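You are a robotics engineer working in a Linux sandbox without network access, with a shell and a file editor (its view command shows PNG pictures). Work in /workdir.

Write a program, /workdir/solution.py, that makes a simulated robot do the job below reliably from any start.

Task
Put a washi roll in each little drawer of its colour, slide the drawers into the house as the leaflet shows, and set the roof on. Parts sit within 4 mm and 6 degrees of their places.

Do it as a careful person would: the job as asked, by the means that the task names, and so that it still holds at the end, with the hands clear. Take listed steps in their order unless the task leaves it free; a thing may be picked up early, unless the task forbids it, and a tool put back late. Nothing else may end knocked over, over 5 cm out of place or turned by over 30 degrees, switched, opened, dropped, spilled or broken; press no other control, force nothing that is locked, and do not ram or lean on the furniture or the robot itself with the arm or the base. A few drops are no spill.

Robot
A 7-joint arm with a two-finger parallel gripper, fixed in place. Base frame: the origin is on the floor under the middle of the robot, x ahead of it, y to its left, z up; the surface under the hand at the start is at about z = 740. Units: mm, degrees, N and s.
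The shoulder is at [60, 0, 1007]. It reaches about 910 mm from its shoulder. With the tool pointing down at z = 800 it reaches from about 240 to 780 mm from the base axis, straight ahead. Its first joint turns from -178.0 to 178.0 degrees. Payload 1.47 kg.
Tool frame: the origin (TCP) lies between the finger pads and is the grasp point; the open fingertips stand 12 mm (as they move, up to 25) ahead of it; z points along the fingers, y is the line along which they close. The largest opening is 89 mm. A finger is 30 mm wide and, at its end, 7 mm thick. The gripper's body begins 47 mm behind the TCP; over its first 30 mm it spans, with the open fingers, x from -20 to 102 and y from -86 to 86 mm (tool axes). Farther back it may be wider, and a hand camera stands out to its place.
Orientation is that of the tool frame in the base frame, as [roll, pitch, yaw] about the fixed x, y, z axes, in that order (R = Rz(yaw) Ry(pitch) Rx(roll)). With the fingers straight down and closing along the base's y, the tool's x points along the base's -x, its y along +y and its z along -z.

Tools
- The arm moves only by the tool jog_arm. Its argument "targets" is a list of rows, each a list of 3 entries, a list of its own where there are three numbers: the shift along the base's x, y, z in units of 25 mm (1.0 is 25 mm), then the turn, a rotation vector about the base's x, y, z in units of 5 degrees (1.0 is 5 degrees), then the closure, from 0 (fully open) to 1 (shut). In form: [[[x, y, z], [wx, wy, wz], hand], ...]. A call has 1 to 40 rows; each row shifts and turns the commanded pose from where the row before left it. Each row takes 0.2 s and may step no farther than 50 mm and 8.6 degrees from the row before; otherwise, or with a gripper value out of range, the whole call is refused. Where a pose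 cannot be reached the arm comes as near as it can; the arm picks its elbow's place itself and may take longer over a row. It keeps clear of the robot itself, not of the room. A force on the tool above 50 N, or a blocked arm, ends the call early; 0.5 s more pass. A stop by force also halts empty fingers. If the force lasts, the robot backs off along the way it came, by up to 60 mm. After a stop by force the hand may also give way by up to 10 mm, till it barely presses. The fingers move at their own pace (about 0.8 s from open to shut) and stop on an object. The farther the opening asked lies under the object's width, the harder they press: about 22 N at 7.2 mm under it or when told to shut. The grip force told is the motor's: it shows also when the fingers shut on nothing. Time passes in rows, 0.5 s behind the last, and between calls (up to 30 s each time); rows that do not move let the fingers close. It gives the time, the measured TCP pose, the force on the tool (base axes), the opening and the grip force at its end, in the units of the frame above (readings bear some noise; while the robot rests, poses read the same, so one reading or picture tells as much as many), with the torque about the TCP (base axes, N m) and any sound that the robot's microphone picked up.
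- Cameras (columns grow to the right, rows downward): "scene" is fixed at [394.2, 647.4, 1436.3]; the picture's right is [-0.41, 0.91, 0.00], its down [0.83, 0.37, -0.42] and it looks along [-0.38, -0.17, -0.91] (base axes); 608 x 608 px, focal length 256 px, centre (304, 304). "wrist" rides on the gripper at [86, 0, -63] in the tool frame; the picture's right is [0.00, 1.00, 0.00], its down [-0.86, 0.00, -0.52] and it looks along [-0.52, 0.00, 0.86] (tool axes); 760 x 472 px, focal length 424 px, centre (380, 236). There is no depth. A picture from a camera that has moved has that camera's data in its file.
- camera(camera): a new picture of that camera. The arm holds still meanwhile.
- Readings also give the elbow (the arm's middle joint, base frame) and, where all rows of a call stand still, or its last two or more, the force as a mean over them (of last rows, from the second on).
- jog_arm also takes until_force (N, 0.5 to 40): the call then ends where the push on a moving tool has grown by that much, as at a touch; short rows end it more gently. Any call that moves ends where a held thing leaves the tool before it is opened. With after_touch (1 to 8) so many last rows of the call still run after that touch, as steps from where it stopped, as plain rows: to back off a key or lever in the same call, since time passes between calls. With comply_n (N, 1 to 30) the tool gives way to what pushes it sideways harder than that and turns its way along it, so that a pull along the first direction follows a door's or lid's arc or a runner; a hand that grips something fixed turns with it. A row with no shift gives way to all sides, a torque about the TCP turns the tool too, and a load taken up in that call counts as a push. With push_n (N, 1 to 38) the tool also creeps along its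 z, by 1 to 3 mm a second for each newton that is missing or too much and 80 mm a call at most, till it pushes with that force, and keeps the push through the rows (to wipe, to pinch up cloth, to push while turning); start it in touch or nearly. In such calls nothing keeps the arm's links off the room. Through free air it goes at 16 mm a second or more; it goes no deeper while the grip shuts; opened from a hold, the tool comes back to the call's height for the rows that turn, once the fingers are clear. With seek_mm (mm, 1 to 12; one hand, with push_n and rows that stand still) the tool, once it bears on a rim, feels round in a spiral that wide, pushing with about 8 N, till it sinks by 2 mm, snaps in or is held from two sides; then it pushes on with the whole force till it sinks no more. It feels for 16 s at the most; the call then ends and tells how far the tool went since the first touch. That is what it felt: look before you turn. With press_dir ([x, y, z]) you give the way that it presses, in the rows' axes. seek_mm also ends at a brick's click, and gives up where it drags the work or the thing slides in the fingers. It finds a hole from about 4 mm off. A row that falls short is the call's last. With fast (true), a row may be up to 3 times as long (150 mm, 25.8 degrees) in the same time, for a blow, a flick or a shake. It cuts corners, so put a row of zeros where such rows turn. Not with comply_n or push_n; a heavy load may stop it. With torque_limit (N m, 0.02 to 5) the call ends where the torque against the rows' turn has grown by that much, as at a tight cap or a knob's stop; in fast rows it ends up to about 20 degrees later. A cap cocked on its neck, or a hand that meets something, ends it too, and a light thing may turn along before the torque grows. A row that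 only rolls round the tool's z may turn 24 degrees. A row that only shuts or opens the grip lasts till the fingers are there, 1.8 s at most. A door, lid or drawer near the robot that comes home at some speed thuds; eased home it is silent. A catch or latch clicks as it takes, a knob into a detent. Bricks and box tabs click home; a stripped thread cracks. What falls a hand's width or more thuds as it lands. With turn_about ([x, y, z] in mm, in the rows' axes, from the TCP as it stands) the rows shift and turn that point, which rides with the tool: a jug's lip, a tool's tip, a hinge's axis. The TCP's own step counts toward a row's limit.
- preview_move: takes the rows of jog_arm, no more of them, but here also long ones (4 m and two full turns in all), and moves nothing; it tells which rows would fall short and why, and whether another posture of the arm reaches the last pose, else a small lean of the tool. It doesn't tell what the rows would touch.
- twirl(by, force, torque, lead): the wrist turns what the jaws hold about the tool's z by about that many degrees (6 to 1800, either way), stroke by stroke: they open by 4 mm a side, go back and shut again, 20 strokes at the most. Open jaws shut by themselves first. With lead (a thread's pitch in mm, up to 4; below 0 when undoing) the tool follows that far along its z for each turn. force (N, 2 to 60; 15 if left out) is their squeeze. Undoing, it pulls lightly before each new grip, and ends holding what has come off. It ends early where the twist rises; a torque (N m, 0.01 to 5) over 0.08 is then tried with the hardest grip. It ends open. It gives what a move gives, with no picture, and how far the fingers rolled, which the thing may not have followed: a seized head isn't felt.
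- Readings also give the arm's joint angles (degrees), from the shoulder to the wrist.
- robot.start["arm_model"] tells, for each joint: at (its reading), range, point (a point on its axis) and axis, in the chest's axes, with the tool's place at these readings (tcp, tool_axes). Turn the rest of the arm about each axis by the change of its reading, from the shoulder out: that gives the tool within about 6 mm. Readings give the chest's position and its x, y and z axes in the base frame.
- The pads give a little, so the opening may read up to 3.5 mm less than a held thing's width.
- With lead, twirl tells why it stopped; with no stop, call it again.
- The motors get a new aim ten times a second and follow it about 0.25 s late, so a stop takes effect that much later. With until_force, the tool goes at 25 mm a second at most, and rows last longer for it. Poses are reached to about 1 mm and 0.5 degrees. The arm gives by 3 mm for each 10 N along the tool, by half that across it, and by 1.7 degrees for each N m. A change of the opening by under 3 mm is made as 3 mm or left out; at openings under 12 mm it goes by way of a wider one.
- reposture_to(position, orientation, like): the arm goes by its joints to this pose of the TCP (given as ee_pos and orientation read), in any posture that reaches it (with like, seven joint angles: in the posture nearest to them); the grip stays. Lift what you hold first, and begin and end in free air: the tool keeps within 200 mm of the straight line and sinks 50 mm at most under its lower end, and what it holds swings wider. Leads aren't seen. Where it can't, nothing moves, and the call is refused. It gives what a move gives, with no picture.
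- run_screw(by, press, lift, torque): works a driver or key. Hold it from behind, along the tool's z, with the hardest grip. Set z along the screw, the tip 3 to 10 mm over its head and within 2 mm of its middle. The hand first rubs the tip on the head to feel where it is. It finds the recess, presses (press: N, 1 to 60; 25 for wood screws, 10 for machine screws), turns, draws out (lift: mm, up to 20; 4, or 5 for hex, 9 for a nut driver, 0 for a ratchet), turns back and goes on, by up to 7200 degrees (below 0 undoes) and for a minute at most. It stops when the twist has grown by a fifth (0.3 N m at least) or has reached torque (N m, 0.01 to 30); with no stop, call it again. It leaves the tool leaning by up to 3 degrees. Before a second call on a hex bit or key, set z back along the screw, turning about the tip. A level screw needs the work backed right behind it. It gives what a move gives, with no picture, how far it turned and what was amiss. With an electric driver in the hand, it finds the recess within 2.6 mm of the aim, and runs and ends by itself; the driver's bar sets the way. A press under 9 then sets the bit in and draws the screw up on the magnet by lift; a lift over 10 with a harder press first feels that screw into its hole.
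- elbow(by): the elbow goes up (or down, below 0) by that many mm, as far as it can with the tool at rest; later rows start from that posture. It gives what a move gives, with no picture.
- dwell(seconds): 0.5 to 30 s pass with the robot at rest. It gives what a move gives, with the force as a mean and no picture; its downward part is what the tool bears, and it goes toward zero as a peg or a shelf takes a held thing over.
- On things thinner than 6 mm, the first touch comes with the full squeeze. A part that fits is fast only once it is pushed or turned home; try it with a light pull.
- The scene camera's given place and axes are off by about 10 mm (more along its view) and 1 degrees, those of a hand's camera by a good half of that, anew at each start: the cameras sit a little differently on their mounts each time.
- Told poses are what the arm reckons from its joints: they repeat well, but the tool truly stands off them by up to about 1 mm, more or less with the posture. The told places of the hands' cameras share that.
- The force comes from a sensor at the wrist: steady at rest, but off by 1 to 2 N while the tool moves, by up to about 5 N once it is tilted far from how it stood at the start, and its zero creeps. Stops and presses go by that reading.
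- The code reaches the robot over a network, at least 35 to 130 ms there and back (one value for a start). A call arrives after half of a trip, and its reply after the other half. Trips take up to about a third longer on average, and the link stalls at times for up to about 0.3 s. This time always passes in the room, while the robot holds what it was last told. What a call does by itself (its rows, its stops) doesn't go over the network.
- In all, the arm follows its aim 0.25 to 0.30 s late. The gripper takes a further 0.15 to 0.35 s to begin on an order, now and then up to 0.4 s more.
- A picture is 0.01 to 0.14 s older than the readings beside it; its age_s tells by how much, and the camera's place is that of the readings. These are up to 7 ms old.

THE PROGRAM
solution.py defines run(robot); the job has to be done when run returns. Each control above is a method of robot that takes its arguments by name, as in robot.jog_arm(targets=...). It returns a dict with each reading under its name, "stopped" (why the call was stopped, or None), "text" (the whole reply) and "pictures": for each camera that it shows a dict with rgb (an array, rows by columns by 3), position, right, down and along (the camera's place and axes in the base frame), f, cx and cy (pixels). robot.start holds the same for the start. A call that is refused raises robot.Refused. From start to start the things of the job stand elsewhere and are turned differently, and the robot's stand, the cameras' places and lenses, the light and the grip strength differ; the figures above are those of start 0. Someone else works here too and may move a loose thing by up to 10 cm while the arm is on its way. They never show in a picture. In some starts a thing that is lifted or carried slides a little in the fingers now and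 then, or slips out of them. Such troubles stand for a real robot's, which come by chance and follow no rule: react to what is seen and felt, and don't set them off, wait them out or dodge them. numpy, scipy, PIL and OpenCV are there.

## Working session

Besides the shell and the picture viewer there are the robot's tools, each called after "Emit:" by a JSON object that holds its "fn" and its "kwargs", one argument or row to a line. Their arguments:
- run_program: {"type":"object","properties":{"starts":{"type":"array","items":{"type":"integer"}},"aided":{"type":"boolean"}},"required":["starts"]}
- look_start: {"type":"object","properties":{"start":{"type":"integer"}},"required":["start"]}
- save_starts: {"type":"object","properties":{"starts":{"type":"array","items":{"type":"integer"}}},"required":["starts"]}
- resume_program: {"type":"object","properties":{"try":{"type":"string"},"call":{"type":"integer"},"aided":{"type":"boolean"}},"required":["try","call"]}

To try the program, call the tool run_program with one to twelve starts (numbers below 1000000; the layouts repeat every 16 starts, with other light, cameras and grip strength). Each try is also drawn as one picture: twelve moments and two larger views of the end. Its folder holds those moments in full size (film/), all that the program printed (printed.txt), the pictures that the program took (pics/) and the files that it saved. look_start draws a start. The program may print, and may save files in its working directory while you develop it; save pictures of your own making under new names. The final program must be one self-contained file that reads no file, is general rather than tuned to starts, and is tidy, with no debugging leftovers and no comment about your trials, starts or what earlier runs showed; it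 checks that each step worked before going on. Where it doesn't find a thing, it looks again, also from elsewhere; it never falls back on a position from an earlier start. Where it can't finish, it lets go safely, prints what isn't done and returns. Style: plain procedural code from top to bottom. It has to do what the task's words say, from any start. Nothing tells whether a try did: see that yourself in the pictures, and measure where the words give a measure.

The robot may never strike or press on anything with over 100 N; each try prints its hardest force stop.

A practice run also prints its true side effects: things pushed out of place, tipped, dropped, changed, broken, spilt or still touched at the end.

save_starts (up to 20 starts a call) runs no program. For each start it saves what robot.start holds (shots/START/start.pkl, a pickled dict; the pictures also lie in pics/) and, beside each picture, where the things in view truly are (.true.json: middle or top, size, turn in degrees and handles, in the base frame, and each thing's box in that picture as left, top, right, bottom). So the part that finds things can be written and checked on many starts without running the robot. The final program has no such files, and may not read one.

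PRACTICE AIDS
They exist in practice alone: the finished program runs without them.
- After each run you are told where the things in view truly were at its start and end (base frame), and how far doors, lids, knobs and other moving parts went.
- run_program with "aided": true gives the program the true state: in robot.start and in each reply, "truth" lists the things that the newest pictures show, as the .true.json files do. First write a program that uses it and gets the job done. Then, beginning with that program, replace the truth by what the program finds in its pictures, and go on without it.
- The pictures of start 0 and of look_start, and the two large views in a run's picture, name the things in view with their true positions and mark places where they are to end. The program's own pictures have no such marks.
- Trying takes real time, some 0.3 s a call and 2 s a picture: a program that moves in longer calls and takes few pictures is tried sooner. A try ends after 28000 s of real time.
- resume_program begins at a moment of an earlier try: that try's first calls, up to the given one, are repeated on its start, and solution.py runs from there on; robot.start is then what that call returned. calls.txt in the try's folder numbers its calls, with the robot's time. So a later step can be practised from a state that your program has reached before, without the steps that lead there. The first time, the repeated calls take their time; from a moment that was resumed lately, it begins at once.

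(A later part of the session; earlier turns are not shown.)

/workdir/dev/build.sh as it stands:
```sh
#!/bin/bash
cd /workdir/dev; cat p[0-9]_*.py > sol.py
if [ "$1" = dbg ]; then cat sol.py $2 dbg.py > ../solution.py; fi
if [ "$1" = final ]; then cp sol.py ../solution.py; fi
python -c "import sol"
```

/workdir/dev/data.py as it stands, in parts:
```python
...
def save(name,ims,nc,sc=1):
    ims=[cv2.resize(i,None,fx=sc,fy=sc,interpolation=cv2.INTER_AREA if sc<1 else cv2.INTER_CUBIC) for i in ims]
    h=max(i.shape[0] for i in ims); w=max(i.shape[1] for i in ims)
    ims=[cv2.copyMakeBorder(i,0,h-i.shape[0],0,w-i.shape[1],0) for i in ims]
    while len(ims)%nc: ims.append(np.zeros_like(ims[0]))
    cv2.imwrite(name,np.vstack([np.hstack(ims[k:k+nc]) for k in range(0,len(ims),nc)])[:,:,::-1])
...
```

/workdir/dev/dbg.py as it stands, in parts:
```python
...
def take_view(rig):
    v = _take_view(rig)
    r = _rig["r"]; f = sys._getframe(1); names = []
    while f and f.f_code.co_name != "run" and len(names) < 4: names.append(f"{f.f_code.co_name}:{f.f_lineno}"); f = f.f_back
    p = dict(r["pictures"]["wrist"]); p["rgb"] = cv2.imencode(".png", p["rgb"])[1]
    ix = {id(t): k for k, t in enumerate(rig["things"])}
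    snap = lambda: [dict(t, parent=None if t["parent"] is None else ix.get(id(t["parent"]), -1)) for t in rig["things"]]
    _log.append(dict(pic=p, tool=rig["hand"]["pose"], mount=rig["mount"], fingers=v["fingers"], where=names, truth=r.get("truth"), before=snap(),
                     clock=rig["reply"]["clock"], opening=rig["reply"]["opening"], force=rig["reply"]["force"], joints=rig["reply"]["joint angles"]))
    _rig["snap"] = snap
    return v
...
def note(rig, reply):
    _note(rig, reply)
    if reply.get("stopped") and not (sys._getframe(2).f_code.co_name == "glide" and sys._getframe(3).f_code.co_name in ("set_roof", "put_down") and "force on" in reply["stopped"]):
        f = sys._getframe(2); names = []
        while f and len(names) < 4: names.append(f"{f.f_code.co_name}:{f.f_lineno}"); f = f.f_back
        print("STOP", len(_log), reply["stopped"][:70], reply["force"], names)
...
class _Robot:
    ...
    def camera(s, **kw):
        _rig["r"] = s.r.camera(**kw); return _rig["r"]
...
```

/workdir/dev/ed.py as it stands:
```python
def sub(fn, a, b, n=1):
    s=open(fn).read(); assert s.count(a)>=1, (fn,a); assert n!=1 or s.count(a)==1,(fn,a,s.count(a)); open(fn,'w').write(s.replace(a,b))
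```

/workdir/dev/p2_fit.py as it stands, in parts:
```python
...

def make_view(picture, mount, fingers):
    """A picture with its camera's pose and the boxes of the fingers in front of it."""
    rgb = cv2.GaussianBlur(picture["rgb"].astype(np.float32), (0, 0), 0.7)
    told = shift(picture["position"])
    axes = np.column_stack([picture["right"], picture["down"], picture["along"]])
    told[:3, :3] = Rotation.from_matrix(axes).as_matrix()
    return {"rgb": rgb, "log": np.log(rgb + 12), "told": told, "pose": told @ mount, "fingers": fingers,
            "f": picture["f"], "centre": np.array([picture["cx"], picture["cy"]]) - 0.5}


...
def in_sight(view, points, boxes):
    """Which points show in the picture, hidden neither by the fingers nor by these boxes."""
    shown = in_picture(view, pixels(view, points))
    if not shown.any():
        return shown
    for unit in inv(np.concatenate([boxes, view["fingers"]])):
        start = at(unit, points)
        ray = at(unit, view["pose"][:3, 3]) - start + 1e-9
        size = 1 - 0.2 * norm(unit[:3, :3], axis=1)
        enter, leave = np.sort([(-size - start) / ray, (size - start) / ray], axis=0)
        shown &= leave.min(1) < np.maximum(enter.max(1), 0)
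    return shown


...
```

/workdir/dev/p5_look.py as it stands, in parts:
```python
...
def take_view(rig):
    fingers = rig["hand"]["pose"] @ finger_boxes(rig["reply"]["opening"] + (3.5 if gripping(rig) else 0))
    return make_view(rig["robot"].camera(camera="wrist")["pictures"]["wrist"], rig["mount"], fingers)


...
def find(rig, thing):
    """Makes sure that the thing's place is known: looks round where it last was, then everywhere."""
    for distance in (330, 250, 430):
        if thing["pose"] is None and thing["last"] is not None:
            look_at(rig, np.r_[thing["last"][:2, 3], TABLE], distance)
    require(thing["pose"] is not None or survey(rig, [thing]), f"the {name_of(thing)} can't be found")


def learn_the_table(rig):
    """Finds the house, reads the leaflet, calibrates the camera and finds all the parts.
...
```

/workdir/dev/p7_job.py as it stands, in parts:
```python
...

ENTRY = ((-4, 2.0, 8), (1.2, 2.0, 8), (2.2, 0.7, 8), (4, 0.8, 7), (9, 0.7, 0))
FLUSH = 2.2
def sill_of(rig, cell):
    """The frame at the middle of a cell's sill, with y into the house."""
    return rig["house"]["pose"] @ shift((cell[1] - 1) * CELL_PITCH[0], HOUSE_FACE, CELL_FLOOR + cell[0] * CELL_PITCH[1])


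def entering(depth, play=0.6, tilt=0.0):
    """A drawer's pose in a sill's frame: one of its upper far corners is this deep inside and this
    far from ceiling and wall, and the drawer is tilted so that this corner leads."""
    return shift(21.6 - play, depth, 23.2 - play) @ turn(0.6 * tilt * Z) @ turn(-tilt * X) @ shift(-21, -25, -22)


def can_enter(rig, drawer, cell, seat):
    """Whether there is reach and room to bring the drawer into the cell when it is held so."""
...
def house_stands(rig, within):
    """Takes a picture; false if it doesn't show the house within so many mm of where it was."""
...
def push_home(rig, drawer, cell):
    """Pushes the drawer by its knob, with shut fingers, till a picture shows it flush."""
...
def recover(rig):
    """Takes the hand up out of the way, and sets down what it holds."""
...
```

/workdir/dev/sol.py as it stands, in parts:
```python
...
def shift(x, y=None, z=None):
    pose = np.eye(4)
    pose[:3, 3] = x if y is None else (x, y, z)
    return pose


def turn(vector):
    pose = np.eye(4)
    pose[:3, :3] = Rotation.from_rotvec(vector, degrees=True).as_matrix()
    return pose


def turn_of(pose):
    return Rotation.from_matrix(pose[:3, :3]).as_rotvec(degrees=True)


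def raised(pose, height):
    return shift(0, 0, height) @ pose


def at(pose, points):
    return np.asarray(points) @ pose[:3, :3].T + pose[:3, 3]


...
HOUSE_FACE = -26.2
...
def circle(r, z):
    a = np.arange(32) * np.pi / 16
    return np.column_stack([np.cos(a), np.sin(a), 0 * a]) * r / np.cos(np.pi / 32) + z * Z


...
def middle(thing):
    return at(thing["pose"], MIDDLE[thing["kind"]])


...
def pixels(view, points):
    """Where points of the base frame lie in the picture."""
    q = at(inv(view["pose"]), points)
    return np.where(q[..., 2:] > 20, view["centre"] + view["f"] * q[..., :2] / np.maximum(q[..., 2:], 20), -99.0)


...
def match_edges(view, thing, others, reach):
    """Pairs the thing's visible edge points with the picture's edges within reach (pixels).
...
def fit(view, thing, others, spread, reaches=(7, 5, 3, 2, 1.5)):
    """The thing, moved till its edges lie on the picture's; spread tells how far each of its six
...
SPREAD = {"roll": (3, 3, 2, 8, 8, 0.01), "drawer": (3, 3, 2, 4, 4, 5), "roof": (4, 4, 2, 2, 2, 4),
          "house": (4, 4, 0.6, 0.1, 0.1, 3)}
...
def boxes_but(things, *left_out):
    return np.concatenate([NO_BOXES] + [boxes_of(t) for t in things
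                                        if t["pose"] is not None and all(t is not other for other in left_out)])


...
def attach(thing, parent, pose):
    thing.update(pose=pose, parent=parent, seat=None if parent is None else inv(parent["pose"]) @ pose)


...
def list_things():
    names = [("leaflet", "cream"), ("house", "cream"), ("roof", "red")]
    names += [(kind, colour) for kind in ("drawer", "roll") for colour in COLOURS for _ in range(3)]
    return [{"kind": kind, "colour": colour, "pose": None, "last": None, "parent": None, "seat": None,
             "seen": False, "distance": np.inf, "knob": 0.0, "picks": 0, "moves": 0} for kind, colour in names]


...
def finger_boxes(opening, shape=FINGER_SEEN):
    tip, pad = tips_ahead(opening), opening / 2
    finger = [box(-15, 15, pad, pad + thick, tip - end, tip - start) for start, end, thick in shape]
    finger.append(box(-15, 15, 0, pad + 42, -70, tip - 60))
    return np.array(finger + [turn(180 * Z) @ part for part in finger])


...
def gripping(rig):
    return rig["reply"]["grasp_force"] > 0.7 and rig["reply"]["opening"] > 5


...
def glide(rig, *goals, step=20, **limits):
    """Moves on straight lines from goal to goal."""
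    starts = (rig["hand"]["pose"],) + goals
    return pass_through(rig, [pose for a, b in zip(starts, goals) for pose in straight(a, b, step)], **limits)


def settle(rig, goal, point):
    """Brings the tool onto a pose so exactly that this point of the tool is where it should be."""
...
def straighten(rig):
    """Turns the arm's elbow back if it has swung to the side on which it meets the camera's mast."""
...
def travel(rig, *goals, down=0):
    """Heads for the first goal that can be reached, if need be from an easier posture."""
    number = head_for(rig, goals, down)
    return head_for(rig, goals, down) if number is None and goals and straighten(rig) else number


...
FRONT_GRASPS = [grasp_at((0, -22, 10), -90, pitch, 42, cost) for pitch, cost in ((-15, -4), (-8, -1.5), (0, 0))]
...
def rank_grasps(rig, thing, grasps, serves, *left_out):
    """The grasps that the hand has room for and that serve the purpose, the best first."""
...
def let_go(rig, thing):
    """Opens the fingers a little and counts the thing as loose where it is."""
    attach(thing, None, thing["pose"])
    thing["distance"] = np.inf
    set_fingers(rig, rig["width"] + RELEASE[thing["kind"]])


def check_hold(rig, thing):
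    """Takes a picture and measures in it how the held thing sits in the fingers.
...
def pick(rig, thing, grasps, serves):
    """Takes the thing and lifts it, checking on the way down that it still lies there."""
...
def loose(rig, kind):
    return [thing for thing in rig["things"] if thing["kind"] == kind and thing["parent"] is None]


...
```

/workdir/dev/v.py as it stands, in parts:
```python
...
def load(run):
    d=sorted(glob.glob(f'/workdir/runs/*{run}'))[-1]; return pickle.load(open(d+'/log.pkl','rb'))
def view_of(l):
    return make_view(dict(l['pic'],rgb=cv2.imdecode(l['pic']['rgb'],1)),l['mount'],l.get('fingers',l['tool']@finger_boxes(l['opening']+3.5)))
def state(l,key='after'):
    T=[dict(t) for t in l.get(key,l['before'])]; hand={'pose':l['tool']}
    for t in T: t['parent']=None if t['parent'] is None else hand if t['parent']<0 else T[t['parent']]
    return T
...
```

```bash
cd /workdir/dev; python - <<'E'
from v import *
np.set_printoptions(precision=2)
def told(p):
    t=shift(p['position']); t[:3,:3]=Rotation.from_matrix(np.column_stack([p['right'],p['down'],p['along']])).as_matrix(); return t
for r in ('019_start49','019_start54','014_start33','014_start42'):
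    L=load(r)
    R=np.array([inv(l['tool'])@told(l['pic']) for l in L]); Ts=np.array([l['tool'] for l in L])
    A=np.concatenate([np.hstack([np.eye(3),T[:3,:3].T]) for T in Ts]); b=R[:,:3,3].ravel()
    x=np.linalg.lstsq(A,b,rcond=None)[0]; res=(b-A@x).reshape(-1,3)
    print(r,'raw',R[:,:3,3].std(0),'fit',x,'res',res.std(0))
    M=R[0]; w=np.array([turn_of(x@inv(M)) for x in R]); x=np.linalg.lstsq(A,w.ravel(),rcond=None)[0]; print('   rot',w.std(0),x,(w.ravel()-A@x).reshape(-1,3).std(0))
    J=np.radians([l['joints'] for l in L]); F=np.column_stack([np.ones(len(L)),np.sin(J),np.cos(J)])
    y=np.column_stack([R[:,:3,3],w]); c=np.linalg.lstsq(F,y,rcond=None)[0]; print('   joints res',(y-F@c).std(0))
L=load('019_start54'); print(L[80]['pic']['position'],L[80]['pic']['right'].tolist(),L[80]['tool'][:3,3])
E
```

```text
019_start49 raw [0.31 0.25 0.23] fit [ 86.18   0.   -63.11  -0.38  -0.18  -0.57] res [0.16 0.17 0.16]
   rot [0.05 0.04 0.03] [-0.09  0.01  0.1   0.04  0.04  0.08] [0.03 0.03 0.03]
   joints res [0.17 0.17 0.16 0.03 0.03 0.03]
019_start54 raw [0.27 0.34 0.18] fit [ 86.2   -0.01 -63.1    0.13   0.49  -0.63] res [0.16 0.17 0.16]
   rot [0.05 0.05 0.04] [-0.04  0.02 -0.02  0.    0.09 -0.04] [0.03 0.03 0.03]
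   joints res [0.16 0.19 0.17 0.03 0.03 0.03]
014_start33 raw [0.24 0.29 0.16] fit [ 86.2    0.02 -63.19  -0.06   0.37  -0.53] res [0.16 0.17 0.15]
   rot [0.04 0.05 0.03] [-0.02  0.01  0.06 -0.04  0.03  0.03] [0.03 0.03 0.03]
   joints res [0.17 0.18 0.14 0.03 0.03 0.03]
014_start42 raw [0.34 0.3  0.17] fit [ 86.22  -0.01 -63.11  -0.36   0.23  -0.53] res [0.16 0.15 0.16]
   rot [0.05 0.04 0.03] [-0.05  0.1   0.02 -0.04  0.03  0.06] [0.03 0.03 0.03]
   joints res [0.19 0.2  0.16 0.03 0.03 0.03]
[  6.6 557.9 841.1] [0.5189, 0.8549, -0.0021] [ 87.7 508.1 793.3]
```

```bash
cd /workdir/dev; cat > s2.py <<'E'
from v import *
np.set_printoptions(precision=2)
L=load(sys.argv[1]); ims=[]
for i in map(int,sys.argv[2:]):
    l=L[i]; v=view_of(l); T=state(l,'before'); h=T[1]; o=boxes_but(T,h)
    out=[]
    for sp,wide in ((SPREAD['house'],()),(SPREAD['house'],(16,12,9)),((4,4,2,3,1,3),(24,20,16,12,9))):
        f=fit(v,h,o,sp,(*wide,7,5,3,2,1.5)); rel=inv(h['pose'])@f['pose']; out.append(f)
        print(i,'n',len(match_edges(v,f,o,2)[0]),'sup %.2f'%f['support'],rel[:3,3],turn_of(rel))
    f=max(out,key=lambda f:f['support']); im=cv2.resize(cv2.imdecode(l['pic']['rgb'],1),None,fx=1.5,fy=1.5)
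    P,n,off,fo=match_edges(v,f,o,2)
    for uv,oo,ff in zip(pixels(v,P),off,fo): cv2.circle(im,tuple(np.round(((uv+.5)*1.5-.5)*8).astype(int)),14,(0,255,0) if ff and abs(oo)<0.8 else (255,0,255),-1,cv2.LINE_AA,3)
    ims.append(im[380:,100:1040])
save('t.png',ims,2)
E
python s2.py 019_start54 81 82 90 101 104 121
```

```text
81 n 43 sup 0.89 [ 0.8   0.6  -0.03] [ 0.02  0.03 -1.  ]
81 n 43 sup 0.89 [ 0.8   0.6  -0.03] [ 0.02  0.03 -1.  ]
81 n 43 sup 0.89 [0.77 0.7  0.06] [ 0.2   0.06 -0.93]
82 n 57 sup 0.75 [0.63 0.71 0.11] [ 0.02  0.03 -0.13]
82 n 57 sup 0.75 [0.64 0.71 0.11] [ 0.02  0.03 -0.13]
82 n 57 sup 0.75 [0.56 0.85 0.14] [ 0.18  0.13 -0.04]
90 n 14 sup 0.11 [ 1.13  0.19 -0.  ] [ 0.   -0.    0.17]
90 n 12 sup 0.39 [0.65 7.57 0.45] [-0.01  0.01 -3.7 ]
90 n 12 sup 0.40 [0.6  1.14 1.77] [-1.64  0.69 -1.68]
101 n 0 sup 0.00 [0. 0. 0.] [-0. -0. -0.]
101 n 0 sup 0.00 [0. 0. 0.] [-0. -0. -0.]
101 n 0 sup 0.00 [0. 0. 0.] [-0. -0. -0.]
104 n 0 sup 0.00 [-0.  0. -0.] [-0. -0.  0.]
104 n 0 sup 0.00 [-0.  0. -0.] [-0. -0.  0.]
104 n 0 sup 0.00 [-0.  0. -0.] [-0. -0.  0.]
121 n 55 sup 0.95 [-0.9  3.3  0.8] [-0.06 -0.06  1.53]
121 n 55 sup 0.95 [-0.9   3.31  0.8 ] [-0.06 -0.06  1.54]
121 n 55 sup 0.95 [-1.1   3.39  0.43] [-0.6  -0.04  1.59]
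```

View /workdir/dev/t.png

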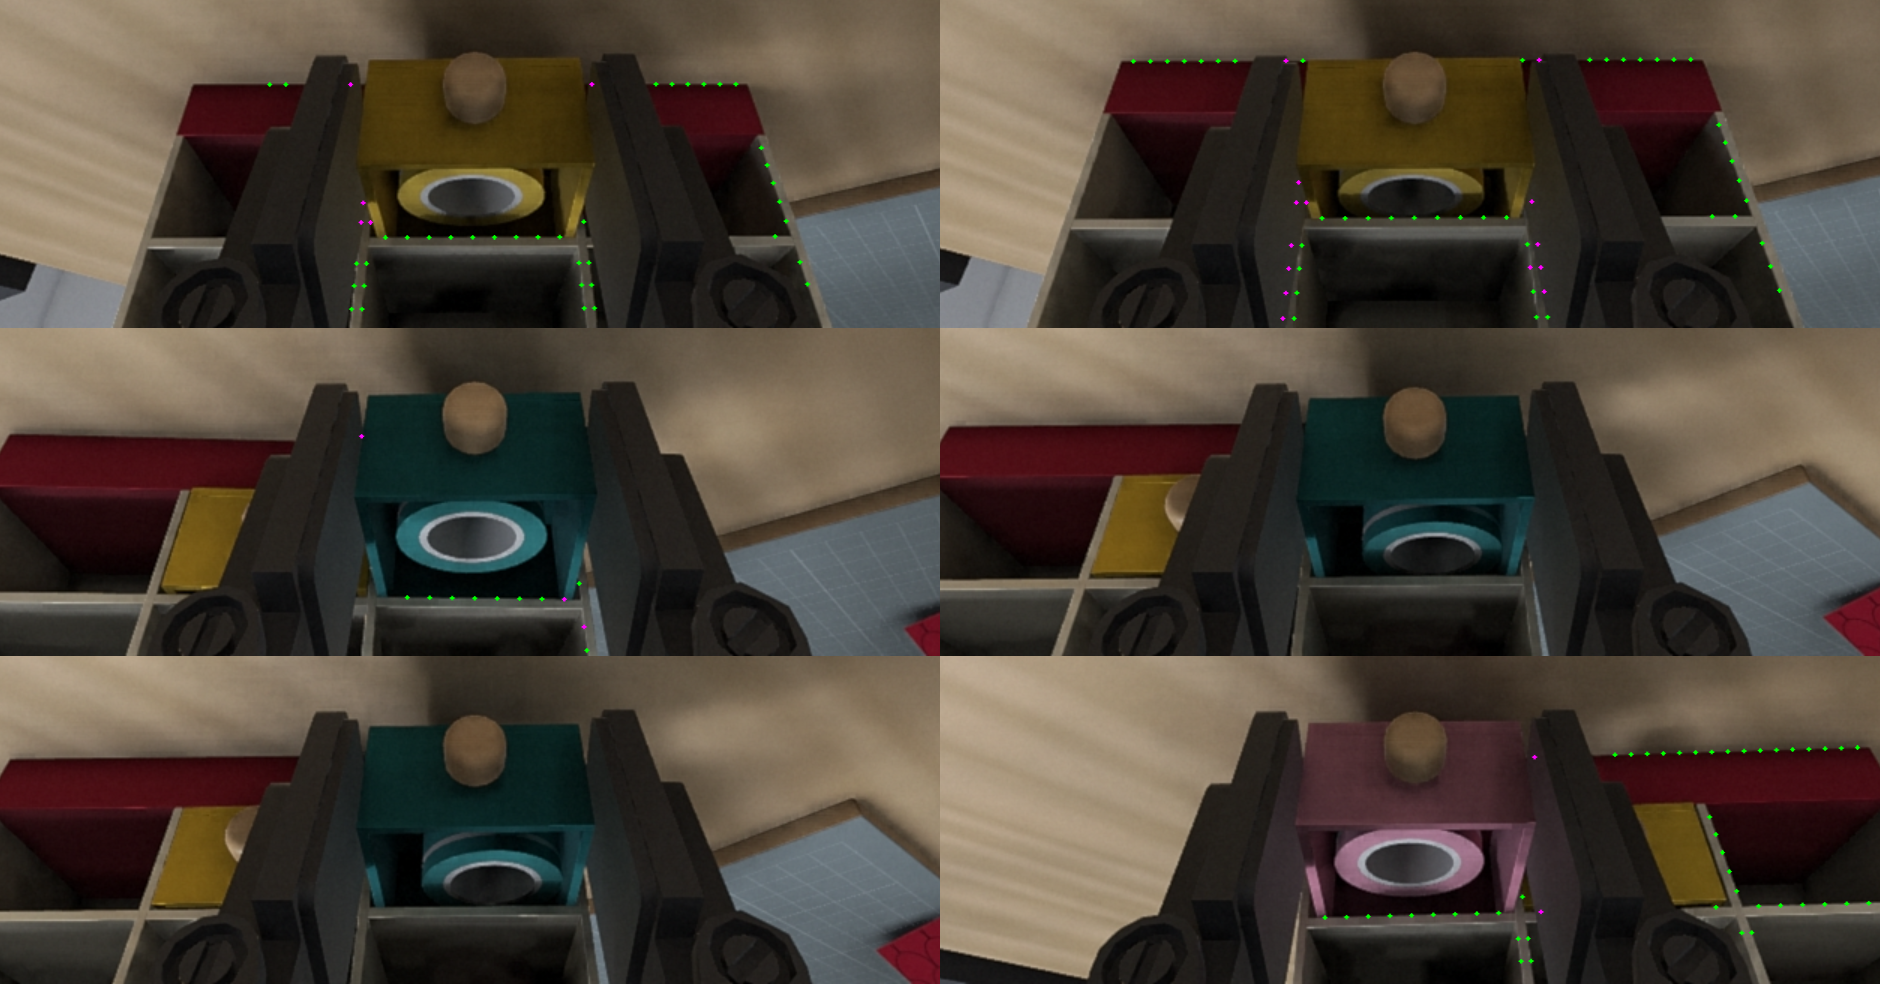

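```bash
cd /workdir/dev; python - <<'E'
from ed import sub
sub('p2_fit.py','''        shown &= leave.min(1) < np.maximum(enter.max(1), 0)''','''        shown &= np.minimum(leave.min(1), 1) < np.maximum(enter.max(1), 0)''')
E
./build.sh; python s2.py 019_start54 81 82 90 101 104 121; python s2.py 019_start49 83 84 85;  python s2.py 019_start54 81 82 90 101 104 121 >/dev/null
```

```text
81 n 55 sup 0.91 [ 0.82  0.54 -0.02] [ 0.02  0.03 -1.06]
81 n 55 sup 0.91 [ 0.83  0.53 -0.03] [ 0.02  0.03 -1.06]
81 n 55 sup 0.91 [0.82 0.62 0.07] [ 0.18  0.04 -1.01]
82 n 66 sup 0.80 [0.66 0.67 0.13] [ 0.02  0.03 -0.15]
82 n 66 sup 0.80 [0.66 0.67 0.12] [ 0.02  0.03 -0.16]
82 n 66 sup 0.80 [0.66 0.71 0.18] [ 0.11  0.04 -0.14]
90 n 59 sup 0.44 [0.83 5.17 0.45] [-0.01 -0.   -1.17]
90 n 55 sup 0.92 [0.78 6.41 0.82] [-0.06  0.03 -3.69]
90 n 55 sup 0.93 [0.76 6.25 0.66] [-0.42  0.06 -3.6 ]
101 n 64 sup 0.94 [-0.32 -0.04  0.13] [0.03 0.02 0.08]
101 n 64 sup 0.94 [-0.32 -0.05  0.13] [0.03 0.02 0.09]
101 n 64 sup 0.95 [-0.44 -0.1   0.28] [0.22 0.06 0.14]
104 n 58 sup 0.98 [-0.47  0.26  0.32] [ 0.03 -0.01  0.01]
104 n 58 sup 0.98 [-0.47  0.26  0.32] [ 0.03 -0.01  0.01]
104 n 59 sup 0.96 [-0.48  0.31  0.39] [ 0.17  0.   -0.  ]
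121 n 58 sup 0.95 [-0.88  3.28  0.81] [-0.06 -0.06  1.53]
121 n 58 sup 0.95 [-0.88  3.28  0.81] [-0.06 -0.06  1.53]
121 n 58 sup 0.96 [-0.83  3.08  0.67] [-0.42 -0.11  1.39]
83 n 12 sup 0.39 [ 0.29 -0.65  0.  ] [-0.   -0.    0.08]
83 n 10 sup 0.40 [ 0.19 -0.47  0.22] [-0.   -0.    0.38]
83 n 12 sup 0.41 [ 0.2  -0.96  0.01] [-0.34  0.07  0.18]
84 n 51 sup 0.86 [-0.75  0.8   0.25] [ 0.02 -0.01  0.68]
84 n 51 sup 0.86 [-0.75  0.8   0.25] [ 0.02 -0.01  0.68]
84 n 51 sup 0.86 [-0.74  0.89  0.34] [ 0.24 -0.02  0.66]
85 n 68 sup 0.38 [-0.54  0.62  1.08] [-0.   -0.01 -1.48]
85 n 52 sup 0.93 [-0.71  5.73  0.6 ] [-0.07  0.01  2.64]
85 n 52 sup 0.95 [-0.7   5.48  0.41] [-0.59 -0.02  2.69]
```

View /workdir/dev/t.png

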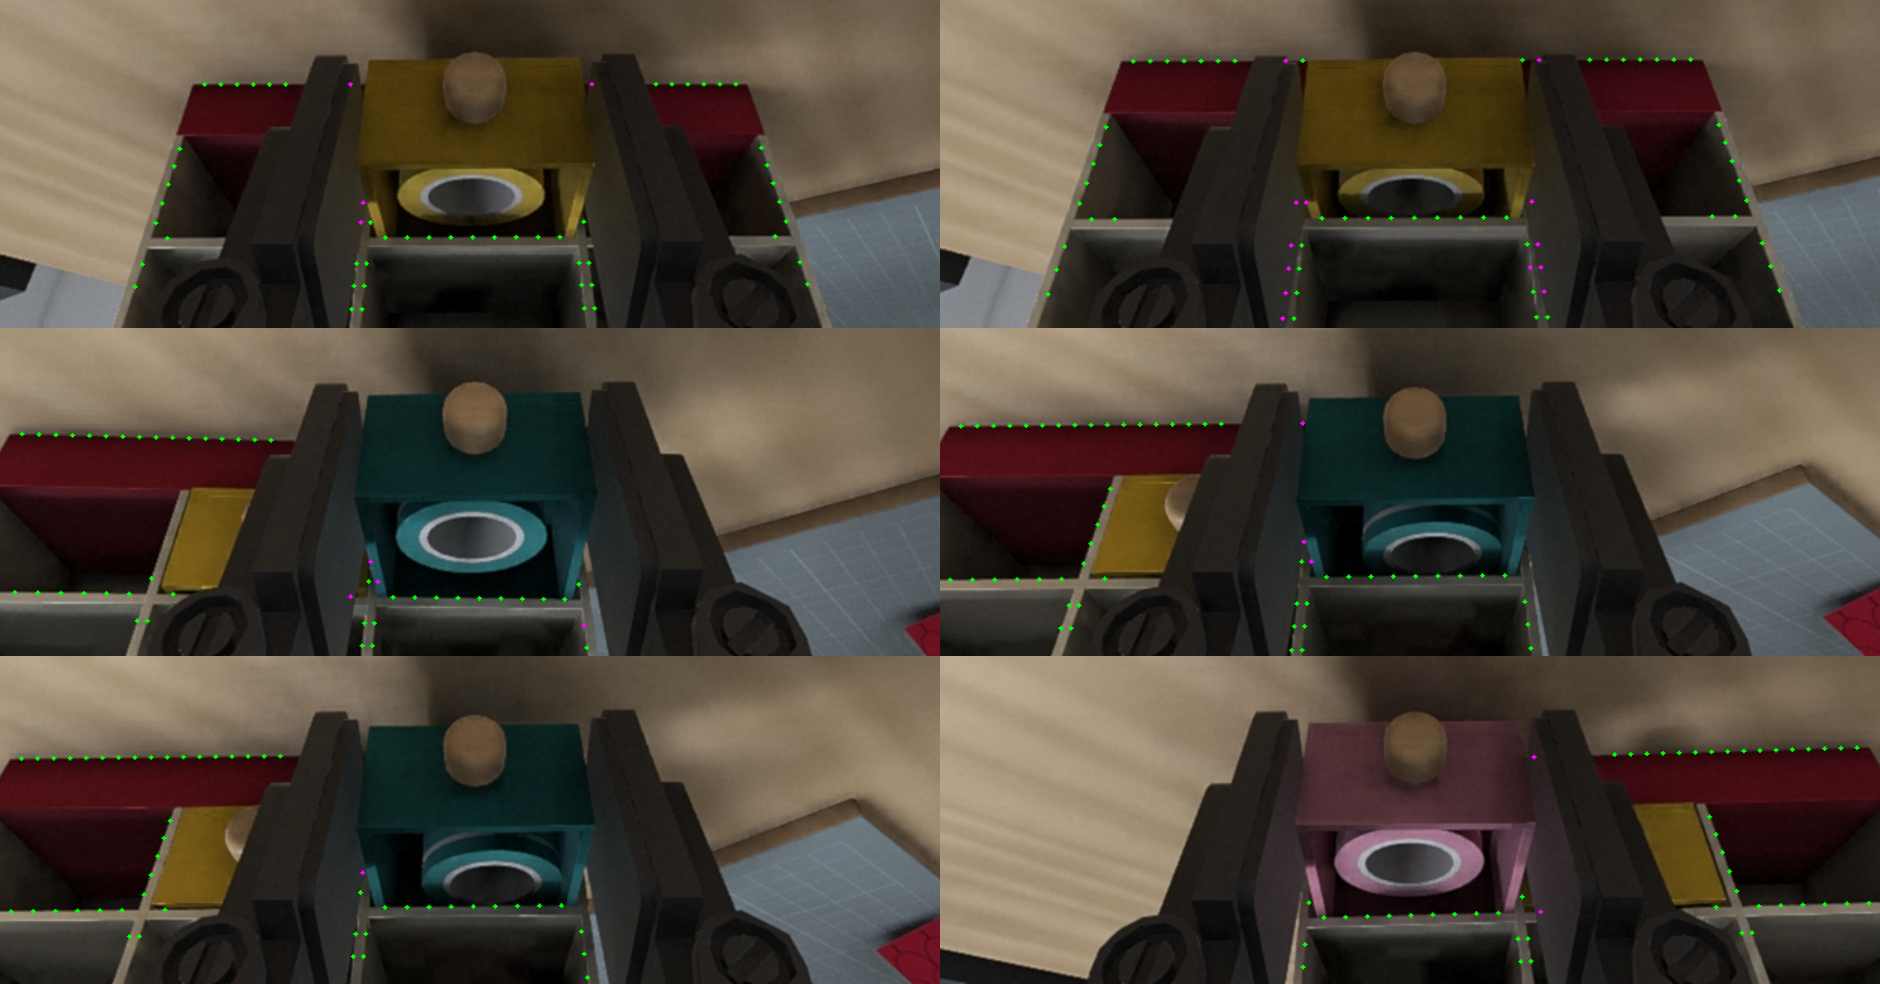

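```bash
cd /workdir/dev; python - <<'E'
from ed import sub
sub('p2_fit.py','''def make_view(picture, mount, fingers):
    """A picture with its camera's pose and the boxes of the fingers in front of it."""
    rgb = cv2.GaussianBlur(picture["rgb"].astype(np.float32), (0, 0), 0.7)
    told = shift(picture["position"])
    axes = np.column_stack([picture["right"], picture["down"], picture["along"]])
    told[:3, :3] = Rotation.from_matrix(axes).as_matrix()
''','''def camera_pose(picture):
    pose = shift(picture["position"])
    pose[:3, :3] = Rotation.from_matrix(np.column_stack([picture[axis] for axis in ("right", "down", "along")])).as_matrix()
    return pose


def make_view(picture, told, mount, fingers):
    """A picture with its camera's pose and the boxes of the fingers in front of it."""
    rgb = cv2.GaussianBlur(picture["rgb"].astype(np.float32), (0, 0), 0.7)
''')
sub('p5_look.py','''    fingers = rig["hand"]["pose"] @ finger_boxes(rig["reply"]["opening"] + (3.5 if gripping(rig) else 0))
    return make_view(rig["robot"].camera(camera="wrist")["pictures"]["wrist"], rig["mount"], fingers)''','''    tool, picture = rig["hand"]["pose"], rig["robot"].camera(camera="wrist")["pictures"]["wrist"]
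    fingers = tool @ finger_boxes(rig["reply"]["opening"] + (3.5 if gripping(rig) else 0))
    return make_view(picture, tool @ rig.setdefault("camera", inv(tool) @ camera_pose(picture)), rig["mount"], fingers)''')
sub('v.py',"""cv2.imdecode(l['pic']['rgb'],1)),l['mount'],""","""cv2.imdecode(l['pic']['rgb'],1)),l['told'] if 'told' in l else camera_pose(l['pic']),l['mount'],""")
sub('dbg.py','''mount=rig["mount"],''','''mount=rig["mount"], told=v["told"],''')
sub('p7_job.py','''ENTRY = ((-4, 2.0, 8), (1.2, 2.0, 8), (2.2, 0.7, 8), (4, 0.8, 7), (9, 0.7, 0))''','''ENTRY = ((-4, 2, 7), (2.3, 2, 7), (2.3, 0, 7), (7, 0, 5), (12, 0, 0.5))''')
sub('p7_job.py','''def entering(depth, play=0.6, tilt=0.0):
    """A drawer's pose in a sill's frame: one of its upper far corners is this deep inside and this
    far from ceiling and wall, and the drawer is tilted so that this corner leads."""
    return shift(21.6 - play, depth, 23.2 - play) @ turn(0.6 * tilt * Z) @ turn(-tilt * X) @ shift(-21, -25, -22)''','''def entering(depth, clear=0.0, tilt=0.0):
    """A drawer's pose in a sill's frame: it is this deep inside and this far clear of the sill and
    of one wall, and it is tilted so that the lower corner by that wall leads."""
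    slant = turn(0.6 * tilt * Z) @ turn(tilt * X)
    return shift(21 - 0.7 * clear, min(depth, 0), clear) @ slant @ shift(-21, max(depth, 0) - 25, 0)''')
E
cat > x_entry.py <<'E'


def run(robot):
    things = list_things()
    rig = {"robot": robot, "things": things, "leaflet": things[0], "house": things[1], "roof": things[2], "hand": {},
           "closure": 0.0, "mount": np.eye(4), "pattern": {1: 1}, "cells": {}, "begun": None}
    note(rig, robot.start)
    rig["leaflet"]["pose"] = shift(0, 2000, 0)
    learn_the_table(rig)
    house = rig["house"]; rig["pattern"] = {}; rec = []
    for cell in ((0, 1), (1, 0), (2, 2), (0, 0), (1, 1), (2, 0)):
      try:
        straighten(rig)
        ok = [d for d in sorted(loose(rig, "drawer"), key=lambda d: norm(middle(d) - middle(house))) if d["pose"] is not None and rank_grasps(rig, d, FRONT_GRASPS, lambda seat: can_enter(rig, d, cell, seat))]
        drawer = ok[0]; rig["pattern"][cell] = drawer["colour"]
        tool_for = lambda *stage: sill_of(rig, cell) @ entering(*stage) @ inv(drawer["seat"])
        pick(rig, drawer, FRONT_GRASPS, lambda seat: can_enter(rig, drawer, cell, seat))
        for _ in range(3):
            find(rig, house)
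            side = cell[1] - 1 or np.sign(at(inv(house["pose"]), middle(drawer))[0])
            travel(rig, *[house["pose"] @ shift(x, HOUSE_FACE - 47, z) @ inv(drawer["seat"]) for x, z in ((70 * side, 85), (-70 * side, 85), (0, 115))])
            if house_stands(rig, 8): break
        before = tool_for(-16, *ENTRY[0][1:])
        glide(rig, raised(before, (rig["hand"]["pose"] - before)[2, 3]))
        glide(rig, before, step=10, until_force=6)
        check_hold(rig, drawer)
        settle(rig, tool_for(*ENTRY[0]), at(drawer["seat"], [21, 25, 0]))
        S = sill_of(rig, cell); f0 = np.array(rig["reply"]["mean force"]); n0 = len(_log)
        def show(tag, *stage):
            P = inv(S) @ drawer["pose"]; G = entering(*stage); f = S[:3, :3].T @ (rig["reply"]["mean force"] - f0)
            e = at(P, [0, 25, 0]) - at(G, [0, 25, 0])
            rec.append((cell, tag, len(_log), rig["hand"]["pose"], f, S, drawer["seat"]))
            open("probe.txt", "a").write(f"{cell} {tag} {stage} err {e.round(2)} {turn_of(inv(G) @ P).round(1)} f {f.round(2)}\n")
            return e, f
        show("in", *ENTRY[0]); take_view(rig)
        for stage in ENTRY[1:] + ((18, 0, 0),):
            glide(rig, tool_for(*stage), step=2.5); show("in", *stage)
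        take_view(rig)
        out = []
        for axis, sign, limit in ((2, -1, 0.7), (2, 1, 0.4), (0, 1, 0.35), (0, -1, 0.35)):
            for k in range(1, 12):
                d = np.zeros(3); d[axis] = sign * 0.3 * k; d[2] += mid if axis == 0 else 0
                glide(rig, shift(S[:3, :3] @ d) @ S @ entering(18) @ inv(drawer["seat"]), step=2.5)
                e, f = show("xyz"[axis] + str(sign), 18)
                if -sign * f[axis] > limit: break
            out.append((round(e[axis], 2), round(f[axis], 1)))
            if len(out) == 2: mid = (out[0][0] + out[1][0]) / 2
        print(cell, n0, "floor/ceiling/right/left", *[f"{a}({b})" for a, b in out])
        glide(rig, shift(S[:3, :3] @ [(out[2][0] + out[3][0]) / 2, 0, mid - 0.3]) @ S @ entering(23) @ inv(drawer["seat"]), step=2.5); show("in", 23); take_view(rig)
        let_go(rig, drawer); attach(drawer, house, drawer["pose"])
        glide(rig, shift(-38 * house["pose"][:3, 1]) @ rig["hand"]["pose"], step=10)
        push_home(rig, drawer, cell)
      except RuntimeError as e:
        print(e); recover(rig)
    pickle.dump(rec, open("rec.pkl", "wb"))
E
./build.sh dbg x_entry.py
```

```text
(no output)
```

Emit:
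{"fn": "run_program", "kwargs": {
  "starts": [54,49]
}}

```text
start 54: the program crashed; ended at 380 s after 266 calls; force stops 0; side effects: none; picture: runs/020_start54/film.png
truly, at the start (base frame, mm): drawer house middle [167.0, 455.0, 789.0], turned -126.0 degrees; teal matchbox tray middle [-198.0, 323.0, 757.0], turned 113.0 degrees; teal washi roll middle [330.0, 290.0, 752.0], turned 56.0 degrees; yellow matchbox tray middle [-72.0, 447.0, 757.0], turned 0.0 degrees; yellow washi roll middle [406.0, 288.0, 752.0], turned -153.0 degrees; pink matchbox tray middle [-153.0, 542.0, 757.0], turned 0.0 degrees; pink washi roll middle [263.0, 362.0, 753.0], turned 128.0 degrees; yellow matchbox tray middle [-317.0, 322.0, 756.0], turned 113.0 degrees; yellow washi roll middle [491.0, 487.0, 753.0], turned -15.0 degrees; pink matchbox tray middle [-233.0, 542.0, 757.0], turned 0.0 degrees; pink washi roll middle [364.0, 384.0, 753.0], turned -125.0 degrees; teal matchbox tray middle [-79.0, 593.0, 757.0], turned 20.0 degrees; teal washi roll middle [260.0, 479.0, 751.0], turned 80.0 degrees; pink matchbox tray middle [-161.0, 460.0, 757.0], turned -66.0 degrees; pink washi roll middle [459.0, 406.0, 753.0], turned -177.0 degrees; teal matchbox tray middle [-52.0, 321.0, 757.0], turned -130.0 degrees
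truly, at the end (base frame, mm): drawer house middle [176.0, 451.0, 789.0], turned -131.0 degrees; teal washi roll middle [330.0, 290.0, 752.0], turned 56.0 degrees; yellow matchbox tray middle [170.0, 455.0, 765.0], turned -131.0 degrees; yellow washi roll middle [406.0, 288.0, 752.0], turned -153.0 degrees; pink matchbox tray middle [-153.0, 542.0, 757.0], turned 0.0 degrees; pink washi roll middle [263.0, 362.0, 753.0], turned 128.0 degrees; yellow matchbox tray middle [-317.0, 322.0, 756.0], turned 113.0 degrees; yellow washi roll middle [491.0, 487.0, 753.0], turned -15.0 degrees; pink matchbox tray middle [-233.0, 542.0, 757.0], turned 0.0 degrees; pink washi roll middle [364.0, 384.0, 753.0], turned -125.0 degrees; teal matchbox tray middle [142.0, 421.0, 815.0], turned -131.0 degrees; teal washi roll middle [260.0, 479.0, 751.0], turned 80.0 degrees; pink matchbox tray middle [167.0, 515.0, 761.0], turned -126.0 degrees; pink washi roll middle [459.0, 406.0, 753.0], turned -177.0 degrees; teal matchbox tray middle [199.0, 489.0, 790.0], turned -131.0 degrees; teal washi roll middle [540.0, 344.0, 753.0], turned -81.0 degrees
(0, 1) 18 floor/ceiling/right/left -0.91(1.1) -0.21(-0.8) 1.65(-0.8) -2.54(0.4)
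(1, 0) 28 floor/ceiling/right/left -0.08(2.0) 0.42(-0.6) 2.62(-0.4) -2.61(0.5)
(2, 2) 38 floor/ceiling/right/left -0.64(2.3) -0.02(-0.4) 1.65(-1.1) -0.74(0.6)
(0, 0) 48 floor/ceiling/right/left -1.48(1.4) -0.9(-1.0) 1.47(-0.7) -3.83(0.0)
[52] the pink drawer isn't in its cell
pictures 52 clock 377.1 real 283
Traceback (most recent call last):
  File "solution.py", line 1582, in run
    try: _run(_Robot(robot))
         ~~~~^^^^^^^^^^^^^^^
  File "solution.py", line 1478, in run
    ok = [d for d in sorted(loose(rig, "drawer"), key=lambda d: norm(middle(d) - middle(house))) if d["pose"] is not None and rank_grasps(rig, d, FRONT_GRASPS, lambda seat: can_enter(rig, d, cell, seat))]
                     ~~~~~~^^^^^^^^^^^^^^^^^^^^^^^^^^^^^^^^^^^^^^^^^^^^^^^^^^^^^^^^^^^^^^^^^^^^^
  File "solution.py", line 1478, in <lambda>
    ok = [d for d in sorted(loose(rig, "drawer"), key=lambda d: norm(middle(d) - middle(house))) if d["pose"] is not None and rank_grasps(rig, d, FRONT_GRASPS, lambda seat: can_enter(rig, d, cell, seat))]
                                                                     ~~~~~~^^^
  File "solution.py", line 199, in middle
    return at(thing["pose"], MIDDLE[thing["kind"]])
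  File "solution.py", line 44, in at
    return np.asarray(points) @ pose[:3, :3].T + pose[:3, 3]
                                ~~~~^^^^^^^^
TypeError: 'NoneType' object is not subscriptable

start 49: the program ran to its end; ended at 437 s after 309 calls; force stops 0; side effects: none; picture: runs/020_start49/film.png
truly, at the start (base frame, mm): drawer house middle [147.0, 558.0, 789.0], turned -45.0 degrees; teal matchbox tray middle [-143.0, 422.0, 757.0], turned 178.0 degrees; yellow matchbox tray middle [10.0, 494.0, 757.0], turned -65.0 degrees; pink matchbox tray middle [-92.0, 601.0, 757.0], turned 43.0 degrees; yellow matchbox tray middle [-85.0, 427.0, 757.0], turned 1.0 degrees; yellow washi roll middle [615.0, 439.0, 753.0], turned -171.0 degrees; pink matchbox tray middle [-178.0, 593.0, 757.0], turned -86.0 degrees; pink washi roll middle [342.0, 361.0, 753.0], turned 167.0 degrees; teal matchbox tray middle [-9.0, 658.0, 757.0], turned 93.0 degrees; teal washi roll middle [613.0, 536.0, 753.0], turned 37.0 degrees; pink matchbox tray middle [-79.0, 504.0, 757.0], turned 9.0 degrees; pink washi roll middle [568.0, 345.0, 751.0], turned 161.0 degrees; teal matchbox tray middle [3.0, 383.0, 757.0], turned -42.0 degrees; teal washi roll middle [486.0, 359.0, 753.0], turned 111.0 degrees; yellow matchbox tray middle [-159.0, 503.0, 757.0], turned 114.0 degrees; yellow washi roll middle [624.0, 369.0, 753.0], turned 157.0 degrees
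truly, at the end (base frame, mm): drawer house middle [177.0, 572.0, 789.0], turned -59.0 degrees; teal matchbox tray middle [-143.0, 422.0, 757.0], turned 178.0 degrees; pink matchbox tray middle [-68.0, 518.0, 757.0], turned 33.0 degrees; yellow matchbox tray middle [-85.0, 427.0, 757.0], turned 1.0 degrees; pink matchbox tray middle [-178.0, 593.0, 757.0], turned -86.0 degrees; yellow matchbox tray middle [-159.0, 503.0, 757.0], turned 114.0 degrees; card roof middle [496.0, 624.0, 772.0], turned 14.0 degrees; drawer house parts board middle [-106.0, 522.0, 743.0], turned 1.0 degrees; drawer house leaflet middle [180.0, 798.0, 873.0], turned 0.0 degrees
(0, 1) 19 floor/ceiling/right/left -0.54(1.2) 0.4(-0.7) 2.86(0.1) 0.43(0.5)
(1, 0) 29 floor/ceiling/right/left -0.16(1.5) 0.72(-0.9) 1.36(-0.6) -3.1(-0.1)
[36] the teal drawer isn't where it was
(0, 0) 41 floor/ceiling/right/left -0.36(2.2) 0.15(-0.7) 2.68(0.1) 0.99(0.9)
(1, 1) 55 floor/ceiling/right/left 0.01(2.3) 0.73(-1.3) 3.13(-0.2) 0.02(0.5)
[62] the pink drawer isn't where it was
pictures 62 clock 434.5 real 317
```

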